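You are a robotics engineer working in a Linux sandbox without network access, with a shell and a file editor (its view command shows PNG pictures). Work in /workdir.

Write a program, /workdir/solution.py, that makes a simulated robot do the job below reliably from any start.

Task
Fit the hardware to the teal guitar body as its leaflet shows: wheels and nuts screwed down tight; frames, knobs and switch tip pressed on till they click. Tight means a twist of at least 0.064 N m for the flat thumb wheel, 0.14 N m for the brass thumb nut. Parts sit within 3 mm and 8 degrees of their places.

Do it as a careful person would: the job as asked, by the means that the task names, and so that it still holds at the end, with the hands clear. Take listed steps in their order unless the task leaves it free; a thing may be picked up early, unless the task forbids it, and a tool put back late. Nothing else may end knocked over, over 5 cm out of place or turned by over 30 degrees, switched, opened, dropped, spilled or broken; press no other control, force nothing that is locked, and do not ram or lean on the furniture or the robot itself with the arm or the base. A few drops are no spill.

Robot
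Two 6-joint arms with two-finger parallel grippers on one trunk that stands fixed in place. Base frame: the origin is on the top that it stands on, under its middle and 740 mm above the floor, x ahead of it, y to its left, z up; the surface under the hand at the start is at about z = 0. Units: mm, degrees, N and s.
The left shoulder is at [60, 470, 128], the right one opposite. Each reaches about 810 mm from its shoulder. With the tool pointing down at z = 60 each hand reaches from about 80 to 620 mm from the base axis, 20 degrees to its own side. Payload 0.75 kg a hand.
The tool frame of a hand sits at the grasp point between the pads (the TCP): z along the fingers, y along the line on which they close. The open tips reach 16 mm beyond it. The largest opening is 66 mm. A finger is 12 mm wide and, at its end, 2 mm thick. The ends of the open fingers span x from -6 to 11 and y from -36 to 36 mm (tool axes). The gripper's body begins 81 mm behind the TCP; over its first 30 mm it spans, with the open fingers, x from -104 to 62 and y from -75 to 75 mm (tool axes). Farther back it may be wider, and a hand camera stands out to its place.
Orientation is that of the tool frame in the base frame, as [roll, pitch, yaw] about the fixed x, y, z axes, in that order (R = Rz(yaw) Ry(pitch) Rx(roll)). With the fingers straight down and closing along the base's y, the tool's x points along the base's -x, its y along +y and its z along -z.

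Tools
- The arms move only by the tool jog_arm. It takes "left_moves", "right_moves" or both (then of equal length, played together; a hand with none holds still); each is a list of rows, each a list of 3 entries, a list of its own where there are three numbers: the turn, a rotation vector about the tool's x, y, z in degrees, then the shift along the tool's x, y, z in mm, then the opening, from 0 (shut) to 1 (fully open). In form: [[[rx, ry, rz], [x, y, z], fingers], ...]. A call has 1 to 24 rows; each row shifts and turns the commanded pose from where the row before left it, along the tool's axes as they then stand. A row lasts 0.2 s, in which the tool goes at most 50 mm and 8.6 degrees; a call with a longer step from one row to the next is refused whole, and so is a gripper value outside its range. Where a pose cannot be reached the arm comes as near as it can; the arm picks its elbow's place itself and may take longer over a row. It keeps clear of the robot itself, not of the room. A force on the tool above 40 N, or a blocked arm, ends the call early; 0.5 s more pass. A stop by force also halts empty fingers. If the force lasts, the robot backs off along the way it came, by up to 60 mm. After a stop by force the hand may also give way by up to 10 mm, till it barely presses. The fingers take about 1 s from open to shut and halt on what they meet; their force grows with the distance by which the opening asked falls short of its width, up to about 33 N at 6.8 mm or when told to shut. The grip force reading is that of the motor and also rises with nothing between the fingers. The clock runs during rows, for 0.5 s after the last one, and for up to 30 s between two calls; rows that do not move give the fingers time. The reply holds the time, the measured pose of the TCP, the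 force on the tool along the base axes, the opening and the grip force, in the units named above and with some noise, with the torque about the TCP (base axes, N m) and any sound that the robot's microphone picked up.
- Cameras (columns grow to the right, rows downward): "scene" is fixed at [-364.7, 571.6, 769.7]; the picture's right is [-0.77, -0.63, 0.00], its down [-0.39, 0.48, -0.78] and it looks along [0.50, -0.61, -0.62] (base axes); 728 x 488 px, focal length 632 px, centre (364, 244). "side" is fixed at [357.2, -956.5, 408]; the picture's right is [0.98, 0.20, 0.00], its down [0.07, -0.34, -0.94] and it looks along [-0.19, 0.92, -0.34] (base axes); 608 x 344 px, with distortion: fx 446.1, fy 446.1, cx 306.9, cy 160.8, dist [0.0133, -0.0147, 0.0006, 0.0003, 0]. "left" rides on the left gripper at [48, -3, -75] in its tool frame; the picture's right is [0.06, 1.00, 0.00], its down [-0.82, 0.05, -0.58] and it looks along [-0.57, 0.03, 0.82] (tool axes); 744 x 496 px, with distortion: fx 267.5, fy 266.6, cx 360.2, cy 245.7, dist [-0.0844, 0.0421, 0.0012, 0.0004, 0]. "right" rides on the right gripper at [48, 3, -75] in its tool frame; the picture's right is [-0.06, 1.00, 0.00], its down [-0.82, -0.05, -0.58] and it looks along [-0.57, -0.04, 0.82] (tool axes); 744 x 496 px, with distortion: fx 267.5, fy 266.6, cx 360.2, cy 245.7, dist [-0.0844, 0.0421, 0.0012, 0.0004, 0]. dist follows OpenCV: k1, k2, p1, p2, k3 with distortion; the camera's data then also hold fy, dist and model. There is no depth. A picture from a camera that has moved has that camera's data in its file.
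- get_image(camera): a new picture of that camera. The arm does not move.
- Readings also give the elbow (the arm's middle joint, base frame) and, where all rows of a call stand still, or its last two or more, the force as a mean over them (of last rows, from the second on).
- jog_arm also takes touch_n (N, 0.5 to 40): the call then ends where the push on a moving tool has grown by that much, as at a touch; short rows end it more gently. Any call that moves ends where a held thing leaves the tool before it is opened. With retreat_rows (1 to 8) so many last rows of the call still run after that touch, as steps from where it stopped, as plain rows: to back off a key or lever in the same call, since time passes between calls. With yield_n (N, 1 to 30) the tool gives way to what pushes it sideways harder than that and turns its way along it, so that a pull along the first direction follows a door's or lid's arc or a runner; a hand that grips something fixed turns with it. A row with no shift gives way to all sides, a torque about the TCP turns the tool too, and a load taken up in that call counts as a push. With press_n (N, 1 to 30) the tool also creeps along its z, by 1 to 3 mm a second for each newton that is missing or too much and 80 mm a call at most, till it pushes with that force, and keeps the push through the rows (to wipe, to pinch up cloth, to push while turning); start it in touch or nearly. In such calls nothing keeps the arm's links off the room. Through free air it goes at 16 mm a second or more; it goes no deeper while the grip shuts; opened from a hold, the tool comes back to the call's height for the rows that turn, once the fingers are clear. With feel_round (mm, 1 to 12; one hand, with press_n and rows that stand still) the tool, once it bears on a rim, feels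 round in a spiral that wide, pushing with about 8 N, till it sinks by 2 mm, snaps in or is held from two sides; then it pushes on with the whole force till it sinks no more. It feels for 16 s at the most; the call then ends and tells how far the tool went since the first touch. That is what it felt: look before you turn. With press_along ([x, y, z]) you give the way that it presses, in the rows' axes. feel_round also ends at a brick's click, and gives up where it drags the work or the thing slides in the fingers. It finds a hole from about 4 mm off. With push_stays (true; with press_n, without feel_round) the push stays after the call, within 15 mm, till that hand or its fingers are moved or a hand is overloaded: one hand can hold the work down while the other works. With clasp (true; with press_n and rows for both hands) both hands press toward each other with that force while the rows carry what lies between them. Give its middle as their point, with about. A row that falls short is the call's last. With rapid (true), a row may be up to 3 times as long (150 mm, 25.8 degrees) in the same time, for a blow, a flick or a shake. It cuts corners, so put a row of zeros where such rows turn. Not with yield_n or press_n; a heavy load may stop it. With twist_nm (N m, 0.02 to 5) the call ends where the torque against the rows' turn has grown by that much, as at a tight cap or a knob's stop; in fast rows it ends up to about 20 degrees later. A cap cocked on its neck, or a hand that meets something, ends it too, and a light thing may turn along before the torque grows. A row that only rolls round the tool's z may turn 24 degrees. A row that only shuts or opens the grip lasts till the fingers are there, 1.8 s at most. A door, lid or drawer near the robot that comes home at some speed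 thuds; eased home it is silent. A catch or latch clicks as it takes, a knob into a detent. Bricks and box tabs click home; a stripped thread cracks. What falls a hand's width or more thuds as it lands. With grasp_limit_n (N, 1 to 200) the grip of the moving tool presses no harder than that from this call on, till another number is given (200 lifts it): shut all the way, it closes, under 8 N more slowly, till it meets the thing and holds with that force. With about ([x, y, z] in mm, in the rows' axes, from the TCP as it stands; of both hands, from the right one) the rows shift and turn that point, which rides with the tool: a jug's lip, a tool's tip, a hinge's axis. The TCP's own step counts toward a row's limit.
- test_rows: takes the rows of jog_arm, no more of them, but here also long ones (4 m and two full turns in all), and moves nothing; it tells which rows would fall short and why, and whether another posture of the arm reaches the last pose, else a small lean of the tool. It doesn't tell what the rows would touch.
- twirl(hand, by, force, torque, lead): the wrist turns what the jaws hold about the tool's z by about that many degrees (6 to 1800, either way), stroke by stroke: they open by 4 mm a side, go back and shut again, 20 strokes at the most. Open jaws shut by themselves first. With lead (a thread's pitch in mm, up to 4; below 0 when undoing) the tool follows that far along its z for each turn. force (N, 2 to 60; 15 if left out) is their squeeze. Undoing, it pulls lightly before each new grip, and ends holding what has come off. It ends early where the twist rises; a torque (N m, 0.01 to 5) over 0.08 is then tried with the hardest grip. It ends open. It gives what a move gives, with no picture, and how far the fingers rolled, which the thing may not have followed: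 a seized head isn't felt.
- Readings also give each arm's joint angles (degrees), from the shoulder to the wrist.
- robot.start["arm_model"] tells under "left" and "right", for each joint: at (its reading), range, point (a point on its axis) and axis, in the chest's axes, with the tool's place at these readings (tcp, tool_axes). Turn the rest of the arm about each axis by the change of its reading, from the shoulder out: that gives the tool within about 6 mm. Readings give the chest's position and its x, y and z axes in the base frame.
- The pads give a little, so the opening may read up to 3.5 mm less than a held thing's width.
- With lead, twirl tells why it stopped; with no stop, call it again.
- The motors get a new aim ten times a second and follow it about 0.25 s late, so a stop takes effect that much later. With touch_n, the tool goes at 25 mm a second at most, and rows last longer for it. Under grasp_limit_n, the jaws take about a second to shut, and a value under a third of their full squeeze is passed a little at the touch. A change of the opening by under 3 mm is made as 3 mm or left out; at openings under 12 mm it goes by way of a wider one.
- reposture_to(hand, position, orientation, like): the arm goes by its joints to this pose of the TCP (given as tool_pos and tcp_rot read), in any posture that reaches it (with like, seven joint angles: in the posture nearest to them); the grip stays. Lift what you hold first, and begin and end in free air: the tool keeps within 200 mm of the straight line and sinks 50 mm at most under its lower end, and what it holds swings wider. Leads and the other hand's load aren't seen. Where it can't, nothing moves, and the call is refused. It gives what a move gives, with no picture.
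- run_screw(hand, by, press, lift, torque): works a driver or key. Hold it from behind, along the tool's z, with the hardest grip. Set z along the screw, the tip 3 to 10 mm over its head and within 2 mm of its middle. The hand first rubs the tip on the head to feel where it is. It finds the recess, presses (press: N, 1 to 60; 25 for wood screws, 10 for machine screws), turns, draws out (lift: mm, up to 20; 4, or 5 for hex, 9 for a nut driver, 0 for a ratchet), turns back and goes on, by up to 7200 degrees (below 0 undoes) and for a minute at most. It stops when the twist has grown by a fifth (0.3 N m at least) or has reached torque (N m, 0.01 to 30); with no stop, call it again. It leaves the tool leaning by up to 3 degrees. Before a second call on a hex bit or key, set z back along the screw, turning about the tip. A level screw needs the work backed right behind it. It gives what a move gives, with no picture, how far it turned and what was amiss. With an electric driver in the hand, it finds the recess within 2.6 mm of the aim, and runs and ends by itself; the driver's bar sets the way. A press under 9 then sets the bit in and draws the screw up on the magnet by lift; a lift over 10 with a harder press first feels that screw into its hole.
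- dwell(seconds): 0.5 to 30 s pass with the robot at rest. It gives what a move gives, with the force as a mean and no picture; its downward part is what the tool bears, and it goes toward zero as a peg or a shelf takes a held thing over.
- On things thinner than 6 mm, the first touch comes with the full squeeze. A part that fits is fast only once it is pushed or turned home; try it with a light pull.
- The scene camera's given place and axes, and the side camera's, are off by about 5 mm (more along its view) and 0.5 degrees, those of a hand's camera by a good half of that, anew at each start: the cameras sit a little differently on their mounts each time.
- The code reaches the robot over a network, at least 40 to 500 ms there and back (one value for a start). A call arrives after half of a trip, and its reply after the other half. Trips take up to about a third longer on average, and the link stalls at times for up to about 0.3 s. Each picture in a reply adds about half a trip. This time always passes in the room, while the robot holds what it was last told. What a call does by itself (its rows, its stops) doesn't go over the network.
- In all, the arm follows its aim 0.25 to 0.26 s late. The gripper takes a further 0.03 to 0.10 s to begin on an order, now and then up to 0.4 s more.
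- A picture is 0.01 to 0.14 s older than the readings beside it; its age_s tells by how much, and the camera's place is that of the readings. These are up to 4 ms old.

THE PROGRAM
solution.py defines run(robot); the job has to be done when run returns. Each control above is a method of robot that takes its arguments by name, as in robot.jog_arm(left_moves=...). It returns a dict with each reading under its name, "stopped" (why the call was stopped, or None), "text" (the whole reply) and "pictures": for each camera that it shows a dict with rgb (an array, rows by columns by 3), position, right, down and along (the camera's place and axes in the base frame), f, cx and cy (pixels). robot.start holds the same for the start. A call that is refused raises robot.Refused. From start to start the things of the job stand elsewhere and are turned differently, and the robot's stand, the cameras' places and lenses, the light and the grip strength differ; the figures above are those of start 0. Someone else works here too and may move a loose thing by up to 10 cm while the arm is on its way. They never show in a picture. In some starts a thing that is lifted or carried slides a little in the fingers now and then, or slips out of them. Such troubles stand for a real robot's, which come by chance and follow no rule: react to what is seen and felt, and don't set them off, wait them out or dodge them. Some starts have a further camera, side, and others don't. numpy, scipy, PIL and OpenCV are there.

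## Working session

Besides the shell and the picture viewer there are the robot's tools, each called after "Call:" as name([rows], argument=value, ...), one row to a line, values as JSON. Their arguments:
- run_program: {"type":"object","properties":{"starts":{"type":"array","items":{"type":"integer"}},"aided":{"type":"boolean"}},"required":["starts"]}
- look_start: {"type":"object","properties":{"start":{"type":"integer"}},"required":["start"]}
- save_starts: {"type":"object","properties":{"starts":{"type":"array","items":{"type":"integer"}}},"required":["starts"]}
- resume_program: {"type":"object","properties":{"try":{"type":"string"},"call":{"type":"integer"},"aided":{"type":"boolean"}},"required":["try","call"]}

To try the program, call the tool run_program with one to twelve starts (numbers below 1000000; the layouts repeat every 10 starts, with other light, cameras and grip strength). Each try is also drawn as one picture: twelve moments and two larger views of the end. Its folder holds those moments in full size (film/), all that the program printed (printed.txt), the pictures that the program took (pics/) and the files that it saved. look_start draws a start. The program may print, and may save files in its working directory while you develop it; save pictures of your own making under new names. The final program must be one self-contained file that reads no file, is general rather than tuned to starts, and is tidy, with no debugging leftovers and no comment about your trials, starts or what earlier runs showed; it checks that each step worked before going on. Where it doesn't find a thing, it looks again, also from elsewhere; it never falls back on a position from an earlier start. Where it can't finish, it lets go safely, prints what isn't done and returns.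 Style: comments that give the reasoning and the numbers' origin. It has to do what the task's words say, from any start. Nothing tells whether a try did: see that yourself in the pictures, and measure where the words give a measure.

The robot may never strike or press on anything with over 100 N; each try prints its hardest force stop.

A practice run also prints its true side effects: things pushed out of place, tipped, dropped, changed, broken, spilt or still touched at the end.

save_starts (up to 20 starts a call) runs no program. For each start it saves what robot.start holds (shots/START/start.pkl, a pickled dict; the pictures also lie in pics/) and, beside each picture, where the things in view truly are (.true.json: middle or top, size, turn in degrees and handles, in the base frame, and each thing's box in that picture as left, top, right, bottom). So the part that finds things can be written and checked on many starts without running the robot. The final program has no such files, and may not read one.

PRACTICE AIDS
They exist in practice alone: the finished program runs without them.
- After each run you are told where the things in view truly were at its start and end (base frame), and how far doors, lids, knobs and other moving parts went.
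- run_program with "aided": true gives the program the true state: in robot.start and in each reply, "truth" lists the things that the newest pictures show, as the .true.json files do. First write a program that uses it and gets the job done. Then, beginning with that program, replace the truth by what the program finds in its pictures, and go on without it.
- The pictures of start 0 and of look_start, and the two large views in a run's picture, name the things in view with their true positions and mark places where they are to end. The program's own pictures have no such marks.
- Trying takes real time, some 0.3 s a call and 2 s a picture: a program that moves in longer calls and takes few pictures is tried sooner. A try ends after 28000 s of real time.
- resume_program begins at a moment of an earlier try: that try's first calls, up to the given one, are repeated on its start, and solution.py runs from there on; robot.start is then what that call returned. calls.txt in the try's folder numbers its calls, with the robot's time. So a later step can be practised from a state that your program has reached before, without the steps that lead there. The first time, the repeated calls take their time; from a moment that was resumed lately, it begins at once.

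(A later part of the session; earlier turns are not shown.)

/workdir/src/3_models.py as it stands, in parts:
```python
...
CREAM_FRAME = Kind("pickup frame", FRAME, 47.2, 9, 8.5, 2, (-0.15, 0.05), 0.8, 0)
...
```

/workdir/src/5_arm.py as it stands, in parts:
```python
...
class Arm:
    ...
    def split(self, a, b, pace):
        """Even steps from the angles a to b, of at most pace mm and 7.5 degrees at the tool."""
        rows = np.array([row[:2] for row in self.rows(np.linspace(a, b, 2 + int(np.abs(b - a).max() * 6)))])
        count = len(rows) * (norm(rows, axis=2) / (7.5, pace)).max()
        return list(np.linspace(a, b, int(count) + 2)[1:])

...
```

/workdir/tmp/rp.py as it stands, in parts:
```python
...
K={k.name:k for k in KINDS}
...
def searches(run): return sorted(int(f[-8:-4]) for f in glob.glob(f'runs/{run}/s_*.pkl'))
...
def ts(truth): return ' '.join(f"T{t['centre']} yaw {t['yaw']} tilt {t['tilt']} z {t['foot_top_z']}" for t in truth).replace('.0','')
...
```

```bash
cd /workdir; cat src/6_plan.py; sed -n 288,330p src/8_job.py
```

```text
# ---------------------------------------------------------------- room for the hand

def block(*ranges, step=20):
    axes = [np.linspace(a, b, int((b - a) / step) + 2) for a, b in ranges]
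    return np.stack(np.meshgrid(*axes), -1).reshape(-1, 3)


# Behind the fingers (tool axes): their rail, the camera, the housing opposite it, the wrist.
HAND_POINTS = np.vstack([block((-45, 62), (-75, 75), (-111, -81)), block((36, 62), (-15, 15), (-81, -68)),
                         block((-104, -45), (-25, 25), (-111, -84)),
                         block((-125, -45), (-25, 25), (-160, -111), step=28),
                         block((-35, 35), (-35, 35), (-235, -111), step=40)])


def finger_points(opening):
    """The fingers are wedges that widen all round from a tip of 9 by 2 mm."""
    return np.array([(x, side * (opening / 2 + y), 16.2 - s)
                     for s in (0, 4, 9, 15, 22, 30, 40, 52, 66, 82)
                     for x in np.linspace(-1 - 0.36 * s, 8 + 0.2 * s, 3)
                     for y in (0.1 * s, min(1.9 + 0.457 * s, 34)) for side in (-1, 1)])


def corner_points(shape):
    return np.vstack([rim[0] for solid in shape.solids for rim in (solid.top, solid.foot)])


def underside(kind, T):
    return apply(T, corner_points(kind.shape))[:, 2].min()


def middle(kind, T):
    return apply(T, (0, 0, kind.height / 2))


def columns(shape, T):
    """Height and plan outline of each of a shape's solids."""
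    solids = [apply(T, np.vstack([solid.top[0], solid.foot[0]])) for solid in shape.solids]
    return [(p[:, 2].max(), cv2.convexHull(p[:, :2].astype(np.float32))[:, 0]) for p in solids]


class Terrain:
    """A height map of all that the hand has to stay above.

    Nothing on the bench overhangs, so from a pose that is clear the way straight up is too.
    """

    CELL, CORNER, SIZE = 2.0, np.array([-300, -900]), (600, 900)

    def __init__(self, columns):
        heights = np.zeros(self.SIZE, np.float32)
        for height, outline in sorted(columns, key=lambda column: column[0]):
            cv2.fillPoly(heights, [self.cells(np.asarray(outline))[:, ::-1].copy()], float(height))
        # Things are grown by 2 mm for the fingers, which the camera guides, and by 10 mm for the rest.
        self.heights, self.near, self.wide = heights, self.grown(heights, 2), self.grown(heights, 10)

    def grown(self, heights, radius):
        n = 2 * int(radius / self.CELL) + 1
        return cv2.dilate(heights, cv2.getStructuringElement(cv2.MORPH_ELLIPSE, (n, n)))

    def cells(self, points):
        cells = np.round((points[..., :2] - self.CORNER) / self.CELL).astype(np.int32)
        return cells.clip(0, np.array(self.SIZE, np.int32) - 1)

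    def at(self, heights, points):
        cells = self.cells(np.asarray(points))
        return heights[cells[..., 0], cells[..., 1]]

    def offers(self, floor):
        """A map of where there is something to lie on at this height, give or take 10 mm sideways."""
        return self.grown((np.abs(self.heights - floor) < 2.5).astype(np.uint8), 10) > 0

    def room(self, heights, poses, points):
        """For each of an array of poses, the least height of its points over a map."""
        rooms = []
        for some in np.array_split(poses, len(poses) // 500 + 1):
            placed = points @ some[:, :3, :3].transpose(0, 2, 1) + some[:, None, :3, 3]
            rooms.append((placed[..., 2] - self.at(heights, placed)).min(1))
        return np.concatenate(rooms)


def raised(poses, heights):
    poses = poses.copy()
    poses[..., 2, 3] += heights
    return poses


def apart(tools, T):
    """The angle between each of an array of poses and T; infinite for those that are somewhere else."""
    traces = (tools[..., :3, :3] * T[:3, :3]).sum((-2, -1))
    near = norm(tools[..., :3, 3] - T[:3, 3], axis=-1) < 18
    return np.where(near, np.arccos(((traces - 1) / 2).clip(-1, 1)), np.inf)


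def strain(arm, tools, rise=0):
    """How ill each of an array of poses suits the arm; infinite if it, or rise above it, is out of reach.

    Small steps are coarse with the elbow stretched or the wrist straight, and with the elbow
    folded the hand is close to the arm's own foot.
    """
    q = arm.angles(raised(tools, rise)) / DEG
    cost = ((55 - q[:, 2]).clip(0) / 22) ** 2 + ((35 - q[:, 4]).clip(0) / 15) ** 2
    cost += ((q[:, 2] - 135).clip(0) / 15) ** 2
    cost += (q[:, 5] / 400) ** 2 + ((np.abs(q[:, 0]) - 68).clip(0) / 6) ** 2
    reached = arm.reaches(tools, 3 * DEG) & arm.reaches(raised(tools, rise), 3 * DEG)
    return np.where(reached, cost, np.inf)


def effort(arm, terrain, kind, tools, opening, rise):
    """The cost of working at each of an array of tool poses, and how far to stay above it.

    A slanting hand sees less well from where its camera is, and a crowded one may touch things.
    The fingertips keep 2.5 mm over what a part lies on, as they sink a little on shutting and
    would bear in its stead; a thin part leaves less room for that.
    """
    clearance = min(2.5, (kind.height - 2.5) / 2.6)
    cost, lift = np.full(len(tools), np.inf), np.zeros(len(tools))
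    some = (tools[:, 2, 2] < -np.cos(58 * DEG)) & (np.abs(tools[:, 2, 1]) < np.sin(37 * DEG))
    cost[some] = strain(arm, tools[some], rise)
    some = np.isfinite(cost)
    T, fingers = tools[some], finger_points(opening)
    lift[some] = (clearance - terrain.room(terrain.near, T, fingers)).clip(0)
    crowding = (-1.5 - terrain.room(terrain.wide, T, fingers)).clip(0, 8)
    headroom = terrain.room(terrain.wide, T, HAND_POINTS) + lift[some]
    slant, roll = np.arccos((-T[:, 2, 2]).clip(-1, 1)) / DEG, np.arcsin(T[:, 2, 1]) / DEG
    cost[some] += ((slant / 25) ** 2 + (roll / 10) ** 2 + (-T[:, 2, 0]).clip(0)
                   + lift[some] / 10 + (lift[some] - MOST_LIFT).clip(0) ** 2 + crowding / 8
                   + ((20 - headroom).clip(0) / 12) ** 2 + np.where(headroom < 6, np.inf, 0))
    return cost, lift


@lru_cache(None)
def grips(kind):
    """Tool poses in a part's axes: jaws across its width, at all slants about the closing line."""
    frames = [shift(z=kind.grip)] + [shift(z=kind.grip) @ turn(2, np.pi)] * (kind.spins == 1)
    if kind.shape is PICKUP:   # one that has fallen on its side is taken by its top and its underside
        frames += [shift(z=kind.height / 2) @ turn(1, side * np.pi / 2) for side in (-1, 1)]
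    return np.array([frame @ turn(2, np.pi / 2) @ turn(1, pitch * DEG) @ DOWN @ shift(*-PAD)
                     for frame in frames for pitch in range(-180, 180, 5)])


# By how much the jaws are wider than a part: to take it, to let it go, and at the least.
OPEN_GAP, RELEASE_GAP, SHUT_GAP = 14, 9, 3
PICK_RISE = 40      # from this far above its grip the camera finds a part
HOVERS = (32, 18, 9)   # from these heights over its place the camera guides a held part
MOST_LIFT = 3.5     # any higher than its grip, the pads would hardly cover a part
# A part that lies at start is taken at the tool pose pick, with the jaws open to opening and a
# width of span between them.  purpose is "fit", "regrip" or "shove"; it is put down at goal.
Transfer = namedtuple("Transfer", "cost arm start pick opening span goal purpose")


class Holds:
    """The ways to hold a part that lies at T: a row for each grip, a column for each of its spins."""

    def __init__(self, arm, terrain, kind, T, gap=OPEN_GAP, rise=PICK_RISE):
        self.kind, self.parts = kind, spun(kind, T)
        cost, lift = effort(arm, terrain, kind, self.tools.reshape(-1, 4, 4), kind.width + gap, rise)
        # The grip lies above a part's middle, so that upside down it leaves more to spare.
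        cost[lift > MOST_LIFT + (T[2, 2] < -0.5) * (2 * kind.grip - kind.height)] = np.inf
        self.cost, self.lift = (a.reshape(-1, kind.spins).astype(np.float32) for a in (cost, lift))

    @property
    def tools(self):
        return self.parts[None] @ grips(self.kind)[:, None]


def transfer(kind, picks, places, purpose):
    """The best arm and grip, from each arm's holds where the part is and where it is to be."""
    totals = {arm: picks[arm].cost.min(1) + places[arm].cost.min(1) for arm in picks}
    arm = min(totals, key=lambda arm: totals[arm].min())
    here, there, grip = picks[arm], places[arm], totals[arm].argmin()
    i, j = here.cost[grip].argmin(), there.cost[grip].argmin()
    pick = shift(z=max(here.lift[grip, i], there.lift[grip, j])) @ here.parts[i] @ grips(kind)[grip]
    return Transfer(totals[arm][grip], arm, here.parts[i], pick,
                    min(kind.width + OPEN_GAP, FULL_OPENING), kind.width, there.parts[j], purpose)


def spun(kind, T):
    """The pose T turned in every way that leaves the part the same."""
    return np.array([T @ turn(2, 2 * np.pi * i / kind.spins) for i in range(kind.spins)])


def resting(kind, tilt):
    """The pose of a part that is tilted so and set down with its middle over the origin."""
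    T = tilt @ shift(z=-kind.height / 2)
    return shift(z=-underside(kind, T)) @ T


def lying(kind):
    """A round part on its side, or a pickup on its end: half way to being turned over."""
    return resting(kind, turn(0, np.pi / 2))


def free_spots(terrain, kind):
    """Poses on the bare bench in which a part may be put down for a new grip."""
    yaws = np.arange(0, 2 * np.pi / kind.spins, 30 * DEG)
    rests = [turn(2, yaw) for yaw in yaws]
    if kind.shape is PICKUP or (kind.spins == ROUND and kind.height > 5):
        rests += [turn(2, yaw) @ lying(kind) for yaw in np.arange(12) * 30 * DEG]
    spots = [shift(x + 330, y) @ rest for x, y in grid((180, 60), (420, 60)) for rest in rests]
    rims = corner_points(kind.shape) * 1.2
    return [T for T in spots if not terrain.at(terrain.wide, apply(T, rims)).any()]


def onward_costs(stops, places):
    """The cost of the way to a part's place from each of many spots, by way of up to two others."""
    def by_grip(holds):
        return np.concatenate([each.cost.min(1) for each in holds.values()])

    costs, from_hand = np.array([by_grip(holds) for holds in stops]), by_grip(places)
    for _ in range(3):
        from_spot = (costs + from_hand).min(1)
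        from_hand = np.minimum(from_hand, (costs + from_spot[:, None]).min(0) + DETOUR)
    return from_spot


def plan(arms, bench, part, step):
    """The next transfer of a part toward a step's place: straight there, or to a spot for a new grip."""
    kind, terrain, goal = part.kind, bench.terrain(without=part), bench.seat(step)

    def each(T, *options):
        return {arm: Holds(arm, terrain, kind, T, *options) for arm in arms}

    picks, places = each(part.pose), each(goal, SHUT_GAP, step.entry - step.seat + HOVERS[0])
    # The hand has to turn about a thread's axis.  A part twists out of a slanting grip when it is
    # pressed, and so does a pickup when it meets the rim of its cavity.
    steepest = {"screw": 2, "press": 22, None: 32 if kind.shape is PICKUP else 90}[step.finish] * DEG
    for arm in arms:
        places[arm].cost[places[arm].tools[..., 2, 2] > -np.cos(steepest)] = np.inf
        picks[arm].cost[:] += bench.mistrust(picks[arm].tools)
        if kind is SWITCH_RING and RING_RACK in bench.racks and part.pose[2, 3] > BOARD + 4:
            # The ribs under the ring reach its rim, and jaws that caught them would lift the whole
            # rack.  They leave the most room for jaws that close across the rack.
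            picks[arm].cost[:] += 30 * (picks[arm].tools[..., :3, 1] @ bench.racks[RING_RACK][:3, 0]) ** 2
    stops = None
    for _ in range(30):
        best = transfer(kind, picks, places, "fit")
        if best.cost > DETOUR + 1 and any(np.isfinite(here.cost).any() for here in picks.values()):
            stops = stops or [each(spot) for spot in free_spots(terrain, kind)]
            for holds, onward in zip(stops, onward_costs(stops, places)):
                first = transfer(kind, picks, holds, "regrip")
                if first.cost + DETOUR + onward < best.cost:
                    best = first._replace(cost=first.cost + DETOUR + onward)
        if not np.isfinite(best.cost) or best.arm.allows(best.pick):
            return best
        here = picks[best.arm]
        here.cost[apart(here.tools, best.pick) < 12 * DEG] = np.inf   # the robot itself is in the way
    return best._replace(cost=np.inf)


def pinches(kind, T):
    """Rough grips on a part, askew or off its middle: their cost, tool poses, opening and span."""
    z = max(apply(T, (0, 0, kind.grip))[2], middle(kind, T)[2])
    pieces = [kind.shape] + [Shape([bar]) for bar in kind.shape.solids if kind is CREAM_FRAME]
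    slants = np.array([turn(2, flip) @ turn(1, pitch * DEG) @ DOWN @ shift(*-PAD)
                       for flip in (0, np.pi) for pitch in range(-55, 56, 5)])
    # A slanting finger passes beside the part for longer than it is wide: from first to last.
    fingers = np.array([apply(slant, finger_points(0)) for slant in slants])
    low = fingers[..., 0] * (z + fingers[..., 2] < apply(T, corner_points(kind.shape))[:, 2].max() + 2)
    first, last = low.min(1, keepdims=True) - 2, low.max(1, keepdims=True) + 2
    for piece in pieces:
        rims = apply(T, corner_points(piece))
        centre, size, angle = cv2.minAreaRect(rims[:, :2].astype(np.float32))
        for yaw, (length, span) in ((angle, size), (angle + 90, size[::-1])):
            # Jaws that shut askew turn the part square.
            for askew in np.array([0, -18, 18, -27, 27, -35, 35, -45, 45, -55, 55]) * DEG:
                for along in (0, -0.25, 0.25, -0.4, 0.4) if length > 40 else (0, -0.25, 0.25):
                    at = standing(*centre, z, yaw * DEG) @ shift(along * length) @ turn(2, askew)
                    x, y, _ = apply(inv(at), rims).T
                    widths = 2 * (np.abs(y) * ((x > first) & (x < last))).max(1)
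                    openings = 3 * np.ceil((widths.clip(span) + RELEASE_GAP) / 3)
                    for opening in np.unique(openings[openings <= FULL_OPENING]):
                        yield 8 * askew ** 2 + 4 * abs(along), at @ slants[openings == opening], opening, span


def on_guitar(kind, T):
    """Whether a part lies on the guitar: the racks are lower than this, and its neck pocket is higher."""
    return underside(kind, T) > 20


def shoves(bench, terrain, kind, T):
    """The ways to move a pinched part from T: arrays of displacements, each with a cost."""
    rims = corner_points(kind.shape)
    if on_guitar(kind, T):   # it would tip over an edge, so it is lifted down to the bench
        down = shift(*-middle(kind, T)[:2], -underside(kind, T))
        for x, y, yaw in grid((180, 60), (420, 60), (90 * DEG, 45 * DEG)):
            move = standing(x + 330, y, 0, yaw) @ down
            if not terrain.at(terrain.wide, apply(move @ T, 1.3 * rims)).any():
                yield move[None], abs(yaw)
        return
    for step in grid((140, 20), (140, 20), (0, 1)):
        way = np.array([shift(*s * step) for s in np.linspace(0, 1, 21)])
        if (30 < norm(step) < 150 and terrain.room(terrain.near, way[3:] @ T, rims).min() > -3
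                and terrain.room(terrain.wide, way[-1:] @ T, rims)[0] > -3):
            # The mat's edge stops a part that is drawn against it.
            before, after = (bench.over_mat(apply(move @ T, rims), 3).sum() for move in way[[0, -1]])
            yield way, norm(step) / 50 + 100 * (after > before)


def plan_shove(arms, bench, part):
    """For a part that no proper grip fits: pinch it and move it to a better spot."""
    kind, terrain, start = part.kind, bench.terrain(without=part), part.pose
    options = []
    for price, tools, opening, span in pinches(kind, start):
        for arm in arms:
            cost, lift = effort(arm, terrain, kind, tools, opening, PICK_RISE)
            picks, cost = raised(tools, lift), cost + price + bench.mistrust(tools)
            options += [Transfer(cost[i], arm, start, picks[i], opening, span, None, "shove")
                        for i in np.nonzero(np.isfinite(cost) & (lift < MOST_LIFT))[0]]
    spots = []
    for way, price in shoves(bench, terrain, kind, start):
        ease = min(Holds(arm, terrain, kind, way[-1] @ start).cost.min() for arm in arms)
        # If it cannot be taken there either, it had best get away from the trunk.
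        spots.append((min(ease, 70 - (way[-1] @ start)[0, 3] / 10) + price, way))
    spots.sort(key=lambda spot: spot[0])
    for option in sorted(options, key=lambda option: option.cost)[:300:5]:
        for _, way in spots if option.arm.allows(option.pick) else []:
            tools = way @ option.pick
            cost, lift = effort(option.arm, terrain, kind, tools, option.opening, PICK_RISE)
            if np.isfinite(cost).all() and lift.max() < MOST_LIFT and option.arm.allows(tools[-1]):
                return option._replace(goal=way[-1] @ start)
    return None


DETOUR = 3.0                    # the cost of putting a part down and taking it up again
TRAVEL_HEIGHT = 90              # 20 mm over the tallest of the guitar's hardware
SIGHT = np.array([-0.33, 0, 0.944])   # tool axes; toward the part of the picture that the fingers leave free


def viewpoint(arm, terrain, point, distance, yaw, pitch=0.0):
    """A tool pose from which the camera sees the point, as near as may be to a yaw and pitch."""
    turns = grid((180 * DEG, 15 * DEG), (40 * DEG, 10 * DEG))
    tools = np.array([turn(2, yaw + a) @ turn(1, pitch + b) @ DOWN for a, b in turns])
    tools[:, :3, 3] = point - tools[:, :3, :3] @ (arm.mount[:3, 3] + distance * SIGHT)
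    cost = strain(arm, tools) / 4 + ((turns / (40 * DEG, 20 * DEG)) ** 2).sum(1)
    room = terrain.room(terrain.wide, tools, np.vstack([HAND_POINTS, finger_points(arm.opening)]))
    cost[room < 25] = np.inf
    for i in np.argsort(cost)[:12]:
        if np.isfinite(cost[i]) and arm.allows(tools[i]):
            return tools[i]
    raise NoWay("the camera cannot get to see it")


def parking(arm):
    """Out of the other hand's way and clear of the work, near to where the hands start."""
    return standing(300, 380 * np.sign(arm.shoulder[1]), 220) @ DOWN


def travel(arm, terrain, T, load=np.zeros((0, 3))):
    """Go up, swing over and come down at T.  load has the points of a held part, in tool axes."""
    points = np.vstack([HAND_POINTS, finger_points(arm.opening), load])
    margin = np.array([0, 2, 6, 2, 4, 0]) * DEG

    def overhead(P):
        lack = max(TRAVEL_HEIGHT - apply(P, points)[:, 2].min(), 0)
        options = raised(np.array([P] * 11), np.linspace(lack, 0, 11))
        return options[np.argmax(np.r_[arm.reaches(options[:-1], margin), True])]

    up, over = overhead(arm.tool), overhead(T)
    first, last, park = arm.inverse(np.array([up, over, parking(arm)]))
    midway = arm.forward((first + last) / 2)
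    # Near the leaflet there may be no room for the hand to roll; at its parking place there is.
    aside = [arm.forward(np.r_[park[:5], q[5]]) for q in (first, last)]
    for stops in ([], [shift(z=40) @ midway], [shift(z=90) @ midway], [parking(arm)], aside):
        q = arm.inverse(np.array([up] + stops + [over]))
        way = np.array([arm.forward(p) for a, b in zip(q, q[1:]) for p in np.linspace(a, b, 30)])
        room = terrain.room(terrain.wide, way, points)
        if room.min() > min(12, room[0] - 1, room[-1] - 1) and all(arm.reaches(P) for P in stops):
            arm.follow(arm.line(up, 30) + stops + [over] + arm.line(T, 30, over))
            return
    raise NoWay("the hand has no clear way")
        options = [] if wanted is None else [(seen, [wanted])]
        if options and norm(to_vector(inv(taken) @ seen)[3:]) < 12 * DEG:
            options.append((taken, [wanted]))   # set down so little askew, it falls flat by itself
        # One that has turned too far in the fingers to be laid flat is set on its lowest corner.
        free, hanging = free_spots(self.bench.terrain(), kind), resting(kind, pose((DOWN @ seen)[:3, :3]))
        for grip, goals in options + [(seen, free), (seen, [shift(*T[:2, 3]) @ hanging for T in free])]:
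            self.grip = grip
            goal = self.suiting(goals, PICK_RISE)
            if goal is not None:
                return goal
        raise Trouble("there is no place to put it down")

    def put_down(self, wanted=None):
        arm, kind, goal = self.arm, self.held, self.spot_for_held(wanted)
        tool = goal @ inv(self.grip)
        self.go(arm, shift(z=30) @ tool)
        corrected = goal @ inv(self.see_held([]).pose)
        if self.has_room(arm, corrected):
            tool = corrected
        for height in (20, 13, 6):
            arm.move(shift(z=height) @ tool)
        arm.lower(tool, 12)
        note('put down', fmt(goal), 'sunk %.1f' % -arm.miss(tool)[2], tool is corrected)   #D
        self.bench.loose.append(Part(kind, shift(*arm.miss(tool)[:2]) @ goal))
        self.let_go()

    def let_go(self):
        arm = self.arm
        arm.relax()
        arm.set_fingers(max(arm.width + 1.5, self.span) + RELEASE_GAP)
        self.held = None
        arm.move(shift(z=35) @ arm.tool, 8)

    # -------- fitting

    def see_place(self, picture, step, seat, hiding, reach=0):
        """Where a picture shows the pose seat, which is in the body's axes."""
        body = self.body
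        found = spot_body(picture, body, self.bench.fitted(np.eye(4)), hiding, reach)
        note('  body', fv(inv(body @ seat) @ found.pose @ seat), round(found.support, 2), found.count)   #D
        if found.support < 0.5:
            crop(picture, [(BODY, found.pose)], found.pose[:3, 3], 'nobody') if 0 else keep(picture, 'nobody', B=body)   #D
            self.find_body()
```

```bash
cd /workdir; sed -n 1,200p src/4_vision.py; cat tmp/rp.py tmp/t82.py
```

```text
# ---------------------------------------------------------------- pictures

# Straight edges of one finger (start and end; tool axes, y counted from the fingertip's face).
FINGER_EDGES = np.array([
    [(7.9, 0.0, 16.28), (-0.88, -0.05, 16.22)], [(-1.35, 0.08, 15.36), (-25.45, 6.71, -51.95)],
    [(8.64, 1.61, 17.22), (18.67, 25.1, -34.39)], [(9.71, 7.21, -42.16), (6.06, 3.48, -18.22)],
    [(10.55, 6.88, -42.96), (17.04, 7.93, -49.88)], [(9.11, 8.28, -54.92), (-5.6, 7.38, -55.4)],
    [(25.19, 14.99, -43.3), (25.47, 20.58, -43.11)]])
# Two rings of points that together cover a finger as its camera sees it.
FINGER_COVER = [
    [(8, 0, 16.3), (8.5, 1.9, 16.3), (18.7, 25.1, -34.4), (25.2, 23, -43.2), (26, 30, -44),
     (30, 30, -54), (22, 34, -66), (-20, 30, -76), (-34, 9, -76), (-25.5, 6.7, -52), (-1.1, 0, 16.2)],
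    [(25.2, 8, -43.2), (25.4, 26, -43.2), (22, 26, -60), (22, 8, -60)]]
EDGE_MIN = 0.015   # wood grain and shadow rims stay below this contrast per pixel


def lookup(image, uv):
    """An image's values at any array of (column, row) positions."""
    flat = np.asarray(uv, np.float32).reshape(-1, 2)
    rows = -(-len(flat) // 1024)    # remap wants a 2-D array of moderate size
    grid = np.zeros((max(rows, 1) * 1024, 2), np.float32)
    grid[:len(flat)] = flat
    values = cv2.remap(image, grid.reshape(-1, 1024, 2), None, cv2.INTER_LINEAR,
                       borderMode=cv2.BORDER_REPLICATE)
    return values.reshape(-1, *image.shape[2:])[:len(flat)].reshape(uv.shape[:-1] + image.shape[2:])


class Picture:
    """A camera picture with the pose from which it was taken."""

    def __init__(self, data, camera=None):
        self.lens = data
        u, _, v = np.linalg.svd(np.array([data["right"], data["down"], data["along"]]).T)
        self.told = pose(u @ v, data["position"])
        self.camera = self.told if camera is None else camera
        self.free = np.zeros(data["rgb"].shape[:2], np.uint8)   # 255 where no finger is in the way
        self.free[4:-4, 4:-4] = 255

    def blurred(self, sigma):
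        return cv2.GaussianBlur(self.lens["rgb"].astype(np.float32), (0, 0), sigma)

    @cached_property
    def fine(self):
        return self.blurred(0.7)

    @cached_property
    def soft(self):
        return self.blurred(3.0)

    @cached_property
    def grain(self):
        """The slope that the sensor's noise alone makes, which in the dark would pass for edges."""
        fine = self.blurred(0.7)
        return 2.5 * np.median(np.abs(fine - cv2.GaussianBlur(fine, (0, 0), 1.2)).mean(2))

    def window(self, points, margin=40):
        """The piece of the picture round some points, which is quicker to work on than the whole."""
        uv, lens = self.pixels(points), self.lens
        left, top = (uv.min(0) - margin).clip(0).astype(int)
        right, bottom = (uv.max(0) + margin).astype(int)
        area = np.s_[top:bottom, left:right]
        piece = Picture(dict(lens, rgb=lens["rgb"][area], cx=lens["cx"] - left, cy=lens["cy"] - top),
                        self.camera)
        piece.grain, piece.free = self.grain, self.free[area]
        return piece

    def project(self, points):
        """Pixels of points given in the camera's axes."""
        lens = self.lens
        x, y = (points[..., i] / np.maximum(points[..., 2], 1e-3) for i in (0, 1))
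        k1, k2, p1, p2, k3 = lens.get("dist", np.zeros(5))
        r = np.minimum(x * x + y * y, 9.0)
        s = 1 + r * (k1 + r * (k2 + r * k3))
        u = x * s + 2 * p1 * x * y + p2 * (r + 2 * x * x)
        v = y * s + p1 * (r + 2 * y * y) + 2 * p2 * x * y
        return np.stack([lens["f"] * u + lens["cx"], lens.get("fy", lens["f"]) * v + lens["cy"]],
                        -1).clip(-5000, 5000)

    def pixels(self, points):
        return self.project(apply(inv(self.camera), points))

    def shows(self, uv):
        return lookup(self.free, uv) > 252

    def mask_fingers(self, mount, width):
        for ring in FINGER_COVER:
            ring = np.array(ring) + (0, width / 2, 0)
            ring = np.vstack([np.linspace(a, b, 6) for a, b in zip(ring, np.roll(ring, -1, 0))])
            for side in (-1, 1):
                points = apply(inv(mount), ring * (1, side, 1))
                points[:, 2] = np.maximum(points[:, 2], norm(points[:, :2], axis=1) / 2.5)
                polygon = [self.project(points).round().astype(np.int32)]
                cv2.fillPoly(self.free, polygon, 0)
                cv2.polylines(self.free, polygon, True, 0, 6)

    def across(self, points, directions):
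        """Pixels of edge points (camera axes), and the picture's directions across the edges."""
        uv = self.project(points)
        t = self.project(points + 0.2 * directions) - uv
        t /= norm(t, axis=1)[:, None] + 1e-9
        return uv, np.c_[t[:, 1], -t[:, 0]]

    def find_edges(self, uv, normals, reach):
        """Distance along each normal to the likeliest edge within reach, and its contrast.

        Contrast is what the fine picture's slope has over the soft one's: that keeps the
        sharp rims of things and drops the rims of shadows.  It is taken relative to the
        brightness, as black parts often lie in the hand's own shadow.
        """
        steps = np.arange(-reach - 1.5, reach + 1.51, 0.5)
        line = uv[:, None] + steps[None, :, None] * normals[:, None]
        aside = np.c_[-normals[:, 1], normals[:, 0]][:, None]
        fine = sum(lookup(self.fine, line + k * aside) for k in (-1, 0, 1)) / 3
        soft = lookup(self.soft, line)
        slope, soft_slope = (norm(a[:, 4:] - a[:, :-4], axis=2) / 2 for a in (fine, soft))
        contrast = (slope - soft_slope - self.grain) / (np.minimum(soft[:, 2:-2].mean(2), 70) + 12)
        before, here, after = slope[:, :-2], slope[:, 1:-1], slope[:, 2:]
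        contrast = np.maximum(contrast[:, 1:-1], 0) * ((here >= before) & (here >= after))
        steps = steps[3:-3]
        merit = contrast / (contrast + 0.08) * np.exp(-0.5 * (steps / (0.8 * reach)) ** 2)
        best = np.arange(len(uv)), merit.argmax(1)
        peak = 0.25 * (before - after)[best] / np.minimum((before - 2 * here + after)[best], -1e-6)
        return steps[best[1]] + peak.clip(-0.5, 0.5), contrast[best]

    @cached_property
    def edge_field(self):
        """Edge contrast with doubled direction angle, so that crossing edges cancel."""
        terms = []
        for image in (self.fine, self.soft):
            gx, gy = (cv2.Sobel(image, -1, *d, scale=1 / 8) for d in ((1, 0), (0, 1)))
            terms.append([cv2.transform(a, np.ones((1, 3))) for a in (gx * gx, gy * gy, gx * gy)])
        (xx, yy, xy), (soft_xx, soft_yy, _) = terms
        contrast = np.maximum(np.sqrt(xx + yy) - np.sqrt(soft_xx + soft_yy) - self.grain, 0)
        contrast /= np.minimum(self.soft.mean(2), 70) + 12
        weight = contrast / (contrast + 0.06) / (xx + yy + 1e-6) * (self.free > 0)
        return np.dstack([(xx - yy) * weight, 2 * xy * weight])

    def edge_rays(self):
        """For each pixel on an edge: the rays to its two ends (base axes), and its strength."""
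        field, lens = self.edge_field, self.lens
        strength, angle = norm(field, axis=2), np.arctan2(field[..., 1], field[..., 0]) / 2
        slopes = [(3000 * strength * f(angle)).astype(np.int16) for f in (np.cos, np.sin)]
        at = np.nonzero(cv2.Canny(*slopes, 950, 1300, L2gradient=True))
        half = 0.5 * np.c_[-np.sin(angle[at]), np.cos(angle[at])]
        uv = np.stack([np.c_[at[1], at[0]] + side * half for side in (-1, 1)], 1)
        matrix = np.array([[lens["f"], 0, lens["cx"]], [0, lens["fy"], lens["cy"]], [0, 0, 1]])
        rays = cv2.undistortPoints(uv.reshape(-1, 1, 2), matrix, np.array(lens["dist"], float))
        rays = np.dstack([rays.reshape(-1, 2, 2), np.ones((len(uv), 2))])
        return rays @ self.camera[:3, :3].T, strength[at]


Fit = namedtuple("Fit", "pose support count information")


def visible_edges(picture, shape, T, others=()):
    """The shape's edge points (its own axes) that the picture can show, with their directions.

    others are (shape, pose) of things that may stand in the way.
    """
    eye = picture.camera[:3, 3]
    points, directions = shape.contour(apply(inv(T), eye))
    seen = apply(inv(picture.camera) @ T, points)
    keep = (seen[:, 2] > 15) & picture.shows(picture.project(seen))
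    points, directions = points[keep], directions[keep]
    for other, place in others:
        keep = ~other.hides(apply(inv(place) @ T, points), apply(inv(place), eye), 1.2)
        points, directions = points[keep], directions[keep]
    return points, directions


def fit(pictures, shape, start, spread, others=(), reaches=(4, 3, 2, 1.5), pivot=None, prior=None):
    """Move a shape from the pose start till its edges lie on the edges in the pictures.

    spread is the doubt (3 shifts, 3 turns) in the pose prior, in the axes of pivot.  Support
    is the share of the shape's visible edge points that found an edge within a pixel.
    """
    prior = start if prior is None else prior
    pivot = prior if pivot is None else pivot
    T, weights = start, 1 / np.asarray(spread, float) ** 2
    for reach in reaches:
        jacobians, misses, trusts = [np.zeros((0, 6))], [np.zeros(0)], [np.zeros(0)]
        for picture in pictures:
            points, directions = visible_edges(picture, shape, T, others)
            to_camera = inv(picture.camera) @ T
            seen = apply(to_camera, points)
            uv, normals = picture.across(seen, directions @ to_camera[:3, :3].T)
            miss, contrast = picture.find_edges(uv, normals, reach)
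            axes = (inv(picture.camera) @ pivot)[:3, :3].T
            rate = np.stack([((picture.project(seen + 0.01 * a) - uv) * normals).sum(1)
                             for a in axes], 1) / 0.01
            jacobians.append(np.c_[rate, np.cross(apply(inv(pivot) @ T, points), rate)])
            misses.append(miss)
            trusts.append((contrast > EDGE_MIN) * contrast / (contrast + 0.04))
        J, miss, trust = np.vstack(jacobians), np.concatenate(misses), np.concatenate(trusts)
        moved, step = to_vector(inv(pivot) @ T @ inv(prior) @ pivot), np.zeros(6)
        for _ in range(4):
            # Neighbouring points err alike, so each counts as good to 1 px only.
            w = trust / (1 + ((miss - J @ step) / (0.35 * reach)) ** 2)
exec(open('tmp/ld.py').read())
K={k.name:k for k in KINDS}
Arm.allows=lambda s,T:True
def replay(run,n):
    S=pickle.load(open(f'runs/{run}/s_{n:04d}.pkl','rb')); B,cal=pickle.load(open(f'runs/{run}/cal.pkl','rb')); arms=[]
    for side,off,m in cal: a=Arm(FakeRobot(2),side,[]); a.offsets=off; a.mount=m; arms.append(a)
    b=Bench(arms,S['body']); b.card,b.card_margin=S['card']; b.loose=[Part(K[k],T) for k,T in S['loose']]; b.doubted=[Part(K[k],T) for k,T in S['doubted']]
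    b.done=[STEPS[i] for i in S['done']]; b.racks={r:T for r,T in zip((WHEEL_RACK,RING_RACK),S['racks']) if T is not None}; b.fallen={K[k]:v for k,v in S['fallen'].items()}
    kind=K[S['kind']]; truth=[t for t in S['truth'] if all(w in t['name'] for w in kind.name.split()) and ('frame' in t['name'])==(kind is CREAM_FRAME)]
    return b,arms,[picof(k) for k in S['pictures']],kind,truth
def searches(run): return sorted(int(f[-8:-4]) for f in glob.glob(f'runs/{run}/s_*.pkl'))
def first_after(run,n): return min(k for k in searches(run) if k>n)
def ts(truth): return ' '.join(f"T{t['centre']} yaw {t['yaw']} tilt {t['tilt']} z {t['foot_top_z']}" for t in truth).replace('.0','')
def views(P,at,items=(),r=80,n=5,size=300):
    out=[]
    for p in sorted(P,key=lambda p:norm(p.camera[:3,3]-at))[:n]:
        u,v=p.pixels(np.array([at],float))[0].astype(int); z=size/2/r
        big=np.pad(overlay(p,list(items),'',z),((size,size),(size,size),(0,0))); U,V=int(np.clip(u*z,0,744*z))+size//2,int(np.clip(v*z,0,496*z))+size//2
        out.append(big[V:V+size,U:U+size])
    return out+[np.zeros((size,size,3),np.uint8)]*(n-len(out))
exec(open('tmp/rp.py').read())
ims=[]
for run,n in (('036_start171',148),('036_start174',149),('036_start177',245)):
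    b,arms,P,kind,truth=replay(run,first_after(run,n)); print(run,kind.name,ts(truth),b.fallen.values())
    t=truth[-1]; T=standing(*t['centre'][:2],42,t['yaw']*DEG)
    T2,s,fits=appraise(P,kind.shape,T); print('  at truth',fmt(T2),s/kind.clarity,len(fits),colour_gap(kind,fits),pole_support(fits))
    b.find_kind(kind,Mosaic(P),True,0.68); print('  found',[fmt(p.pose) for p in b.spare(kind)])
    ims+=views(P,np.array(t['centre']),[(kind.shape,T2)])
mont(ims,5)
```

```bash
cd /workdir; cat tmp/ld.py; sed -n 200,232p src/4_vision.py; sed -n 95,157p src/2_shapes.py; cat > tmp/t91.py <<'E'
exec(open('tmp/rp.py').read())
import os
for run in sorted(os.path.basename(d) for d in glob.glob('runs/036*')):
    last=None
    for n in searches(run):
        S=pickle.load(open(f'runs/{run}/s_{n:04d}.pkl','rb')); kind=K[S['kind']]
        if len(S['pictures'])>5: continue
        eye=np.mean([p['camera'][:2,3] for p in S['pictures']],0) if S['pictures'] else np.zeros(2)
        truth=[t for t in S['truth'] if all(w in t['name'] for w in kind.name.split()) and ('frame' in t['name'])==(kind is CREAM_FRAME) and t['tilt']>5 and abs(t['tilt']-180)>5 and abs(t['tilt']-90)>5]
        if truth and ts(truth)!=last: print(run[-3:],n,kind.name,eye.round(),ts(truth))
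        last=ts(truth)
E
python3 tmp/t91.py
```

```text
import pickle,glob,sys,time,os
os.chdir('/workdir')
for f in sorted(glob.glob('src/[0-9]*.py')): exec(compile(open(f).read(),f,'exec'))
exec(open('dev/harness.py').read())
class FakeRobot:
    def __init__(s,n=0): s.start=pickle.load(open(f'shots/{n}/start.pkl','rb'))
def log(run): return pickle.load(open(glob.glob(f'runs/{run}*/log.pkl')[0],'rb'))
def kept(run): return pickle.load(open(glob.glob(f'runs/{run}*/kept.pkl')[0],'rb'))
def picof(k):
    p=Picture(k['data'],k['camera']);f=k['free'];p.free=(255*(f if f.ndim==2 else np.unpackbits(f).reshape(p.free.shape))).astype(np.uint8);p.tool=k['tool'];p.q=k['q'];return p
def mont(ims, cols, name='tmp/a.png'):
    h=max(i.shape[0] for i in ims); ww=max(i.shape[1] for i in ims)
    M=np.zeros(((len(ims)+cols-1)//cols*h,cols*ww,3),np.uint8)
    for k,i in enumerate(ims): M[k//cols*h:k//cols*h+i.shape[0],k%cols*ww:k%cols*ww+i.shape[1]]=i
    cv2.imwrite(name,M)
FakeRobot.dwell=lambda s,**k:s.start
FakeRobot.get_image=lambda s,**k:s.start
SCANS=['017_start0']+[f'018_start{n}' for n in (11,2,13,4,15,6,17,8,19)]
def scanset(run):
    """pictures re-located with the final calibration, body, truth"""
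    import json
    B,cal=pickle.load(open(glob.glob(f'runs/{run}*/cal.pkl')[0],'rb')); arms={}
    n=int(run.split('start')[1])
    for side,off,m in cal: a=arms[side]=Arm(FakeRobot(n%20),side,[]); a.offsets=off; a.mount=m
    P=[];T={}
    for k in kept(run):
        for t in k['truth'] or []: T[(t['name'],tuple(t['centre']))]=t
        if k['tag']=='scene': continue
        p=picof(k); p.side=k['side']; p.tag=k['tag']; arms[p.side].locate(p); P.append(p)
    return P,B,list(T.values()),arms
            w = trust / (1 + ((miss - J @ step) / (0.35 * reach)) ** 2)
            information = J.T @ (w[:, None] * J)
            step = np.linalg.solve(information + np.diag(weights), J.T @ (w * miss) - weights * moved)
        T = pivot @ from_vector(step) @ inv(pivot) @ T
    hits = (trust > 0) & (np.abs(miss - J @ step) < 1.0)
    return Fit(T, hits.sum() / max(len(hits), 1), len(hits), information)


def grid(*ranges):
    """All combinations of steps, from (half width, step) for each axis."""
    axes = [np.arange(-int(half / step), int(half / step) + 1) * step for half, step in ranges]
    return np.stack(np.meshgrid(*axes, indexing="ij"), -1).reshape(-1, len(axes))


def search(pictures, shape, poses, offsets, blur=1.0, keep=3):
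    """The best distinct placements among the poses shifted by the offsets (base axes)."""
    fields = [cv2.GaussianBlur(picture.edge_field, (0, 0), blur) for picture in pictures]
    found = []
    for T in poses:
        score = np.zeros(len(offsets))
        for picture, field in zip(pictures, fields):
            points, directions = shape.contour(apply(inv(T), picture.camera[:3, 3]))
            every = max(1, len(points) // 70)
            to_camera = inv(picture.camera) @ T
            seen = apply(to_camera, points[::every])
            _, n = picture.across(seen, directions[::every] @ to_camera[:3, :3].T)
            uv = picture.project(seen[None] + (offsets @ picture.camera[:3, :3])[:, None])
            wanted = np.c_[n[:, 0] ** 2 - n[:, 1] ** 2, 2 * n[:, 0] * n[:, 1]]
            score += (lookup(field, uv) * wanted).sum(2).mean(1)
        for _ in range(keep):
            best = score.argmax()
            found.append((score[best], shift(*offsets[best]) @ T))
            score[norm(offsets - offsets[best], axis=1) < 3] = -1

class Prism(Solid):
    def __init__(self, corners, z0, z1, edges="top foot sides"):
        self.corners, self.z0, self.z1, self.edges = np.array(corners, float), z0, z1, edges
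        self.top, self.foot = along_edges(corners, z1), along_edges(corners, z0)
        side = np.roll(self.corners, -1, 0) - self.corners
        self.normals = np.c_[side[:, 1], -side[:, 0]] / norm(side, axis=1)[:, None]

    def uprights(self, eye):
        near = (self.normals * (eye[:2] - self.corners)).sum(1) > 0
        return [(corner, corner) for corner in self.corners[near != np.roll(near, 1)]]

    def crossed(self, start, ray, enter, leave, margin):
        room = (self.normals * self.corners).sum(1) + margin - start @ self.normals.T
        rate = ray @ self.normals.T
        t = room / np.where(np.abs(rate) < 1e-9, 1e-9, rate)
        enter = np.maximum(enter, np.where(rate < 0, t, -np.inf).max(1))
        return enter < np.minimum(leave, np.where(rate >= 0, t, np.inf).min(1))


class Shape:
    """Solids, plus lines drawn on faces that look up (marks) or down (undermarks)."""

    def __init__(self, solids, marks=(), undermarks=()):
        self.solids, self.marks, self.undermarks = list(solids), list(marks), list(undermarks)

    def contour(self, eye, smallest=0):
        """Points on the edges that the eye can see, and the edges' directions."""
        lines = [line for solid in self.solids for line in solid.contour(eye)]
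        lines += [line for line in self.marks if facing(eye, line[0][0, 2]) > 0]
        lines += [line for line in self.undermarks if facing(eye, line[0][0, 2]) < 0]
        lines = [line for line in lines if len(line[0]) and np.ptp(line[0], axis=0).max() > smallest]
        points, directions = (np.vstack(a) for a in zip(*lines, np.zeros((2, 0, 3))))
        # Where an edge is foreshortened its points would pile up, so they are thinned out.
        length = norm(np.cross(directions, points - eye), axis=1) / norm(points - eye, axis=1)
        seen = (np.diff(np.floor(np.cumsum(np.minimum(1.2 * length, 1))), prepend=0) > 0)
        seen &= (length > 0.2) & ~self.hides(points, eye, -0.4)
        return points[seen], directions[seen]

    def hides(self, points, eye, margin):
        return np.any([solid.hides(points, eye, margin) for solid in self.solids], axis=0)


class Assembly:
    """A shape with parts on it, which are given with their poses in its axes; below z = 0 they are sunk in.

    The parts have some play, so each joins in with a few edge points only.
    """

    def __init__(self, shape, parts):
        self.things = [(shape, np.eye(4))] + parts

    def contour(self, eye):
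        lines = []
        for i, (shape, T) in enumerate(self.things):
            points, directions = shape.contour(apply(inv(T), eye))
            some = slice(None, None, len(points) // 24 + 1 if i else 1)
            lines.append((apply(T, points[some]), directions[some] @ T[:3, :3].T, 0 * points[some, 0] + i))
        points, directions, owners = map(np.concatenate, zip(*lines))
        seen = points[:, 2] > -0.5
        for i, (shape, T) in enumerate(self.things):
            seen &= (owners == i) | ~shape.hides(apply(inv(T), points), apply(inv(T), eye), 1.2)
        return points[seen], directions[seen]
170 200 silver pickup [264.  48.] T[330, 13, 58] yaw 137 tilt 162 z [30, 86]
170 822 pickup frame [274.  45.] T[305, 83, 49] yaw 149 tilt 8 z [38, 60]
170 1905 switch ring [393. 153.] T[446, 194, 6] yaw -78 tilt 8 z [1, 10]
170 1937 switch ring [410. 189.] T[450, 193, 6] yaw -103 tilt 8 z [2, 10]
170 2036 pickguard [291.  92.] T[380, 168, 23] yaw -103 tilt 26 z [0, 46]
171 697 pickup frame [314. -54.] T[356, -14, 55] yaw 99 tilt 17 z [42, 68]
171 1805 switch ring [406. 173.] T[447, 185, 3] yaw 27 tilt 173 z [-1, 8]
171 1872 pickguard [350. 156.] T[407, 223, 5] yaw -83 tilt 9 z [0, 10]
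172 1294 pickguard [382. 176.] T[452, 243, 4] yaw -95 tilt 11 z [-2, 11]
172 1325 pickguard [410. 207.] T[449, 244, 4] yaw -99 tilt 9 z [-2, 11]
172 1358 pickguard [404. 209.] T[445, 247, 4] yaw -102 tilt 8 z [-2, 10]
172 1391 pickguard [401. 226.] T[440, 250, 4] yaw -105 tilt 7 z [-2, 10]
172 1422 pickguard [396. 230.] T[436, 252, 4] yaw -107 tilt 6 z [-1, 9]
172 1609 black knob [ 362. -358.] T[504, -198, 12] yaw -88 tilt 25 z [-2, 27]
174 1481 pickguard [443. 254.] T[515, 334, 15] yaw -121 tilt 8 z [6, 23]
175 249 black pickup [374. 304.] T[392, 327, 25] yaw -118 tilt 14 z [0, 50]
175 453 pickup frame [304. -60.] T[362, -41, 59] yaw -82 tilt 17 z [42, 75]
177 986 bridge [ 262. -218.] T[245, -302, 7] yaw 82 tilt 139 z [-3, 17]
177 1964 switch ring [411. 204.] T[454, 232, 9] yaw -92 tilt 24 z [0, 18]
178 264 black pickup [249.  23.] T[270, 49, 64] yaw 124 tilt 22 z [41, 87]
178 504 pickup frame [296.  34.] T[356, 57, 57] yaw -87 tilt 19 z [42, 72]
178 1072 pickup frame [307. -58.] T[354, 71, 55] yaw -85 tilt 19 z [42, 68] T[376, -6, 55] yaw -68 tilt 21 z [42, 67]
178 2056 pickguard [406. 259.] T[430, 335, 5] yaw -64 tilt 9 z [0, 9]
179 689 pickup frame [306.  24.] T[372, 38, 58] yaw -26 tilt 15 z [42, 74]
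179 1275 tailpiece [ 186. -117.] T[148, -119, 32] yaw 3 tilt 76 z [0, 63]
179 2047 pickguard [227.  45.] T[337, 157, 17] yaw -100 tilt 18 z [-1, 34]
```

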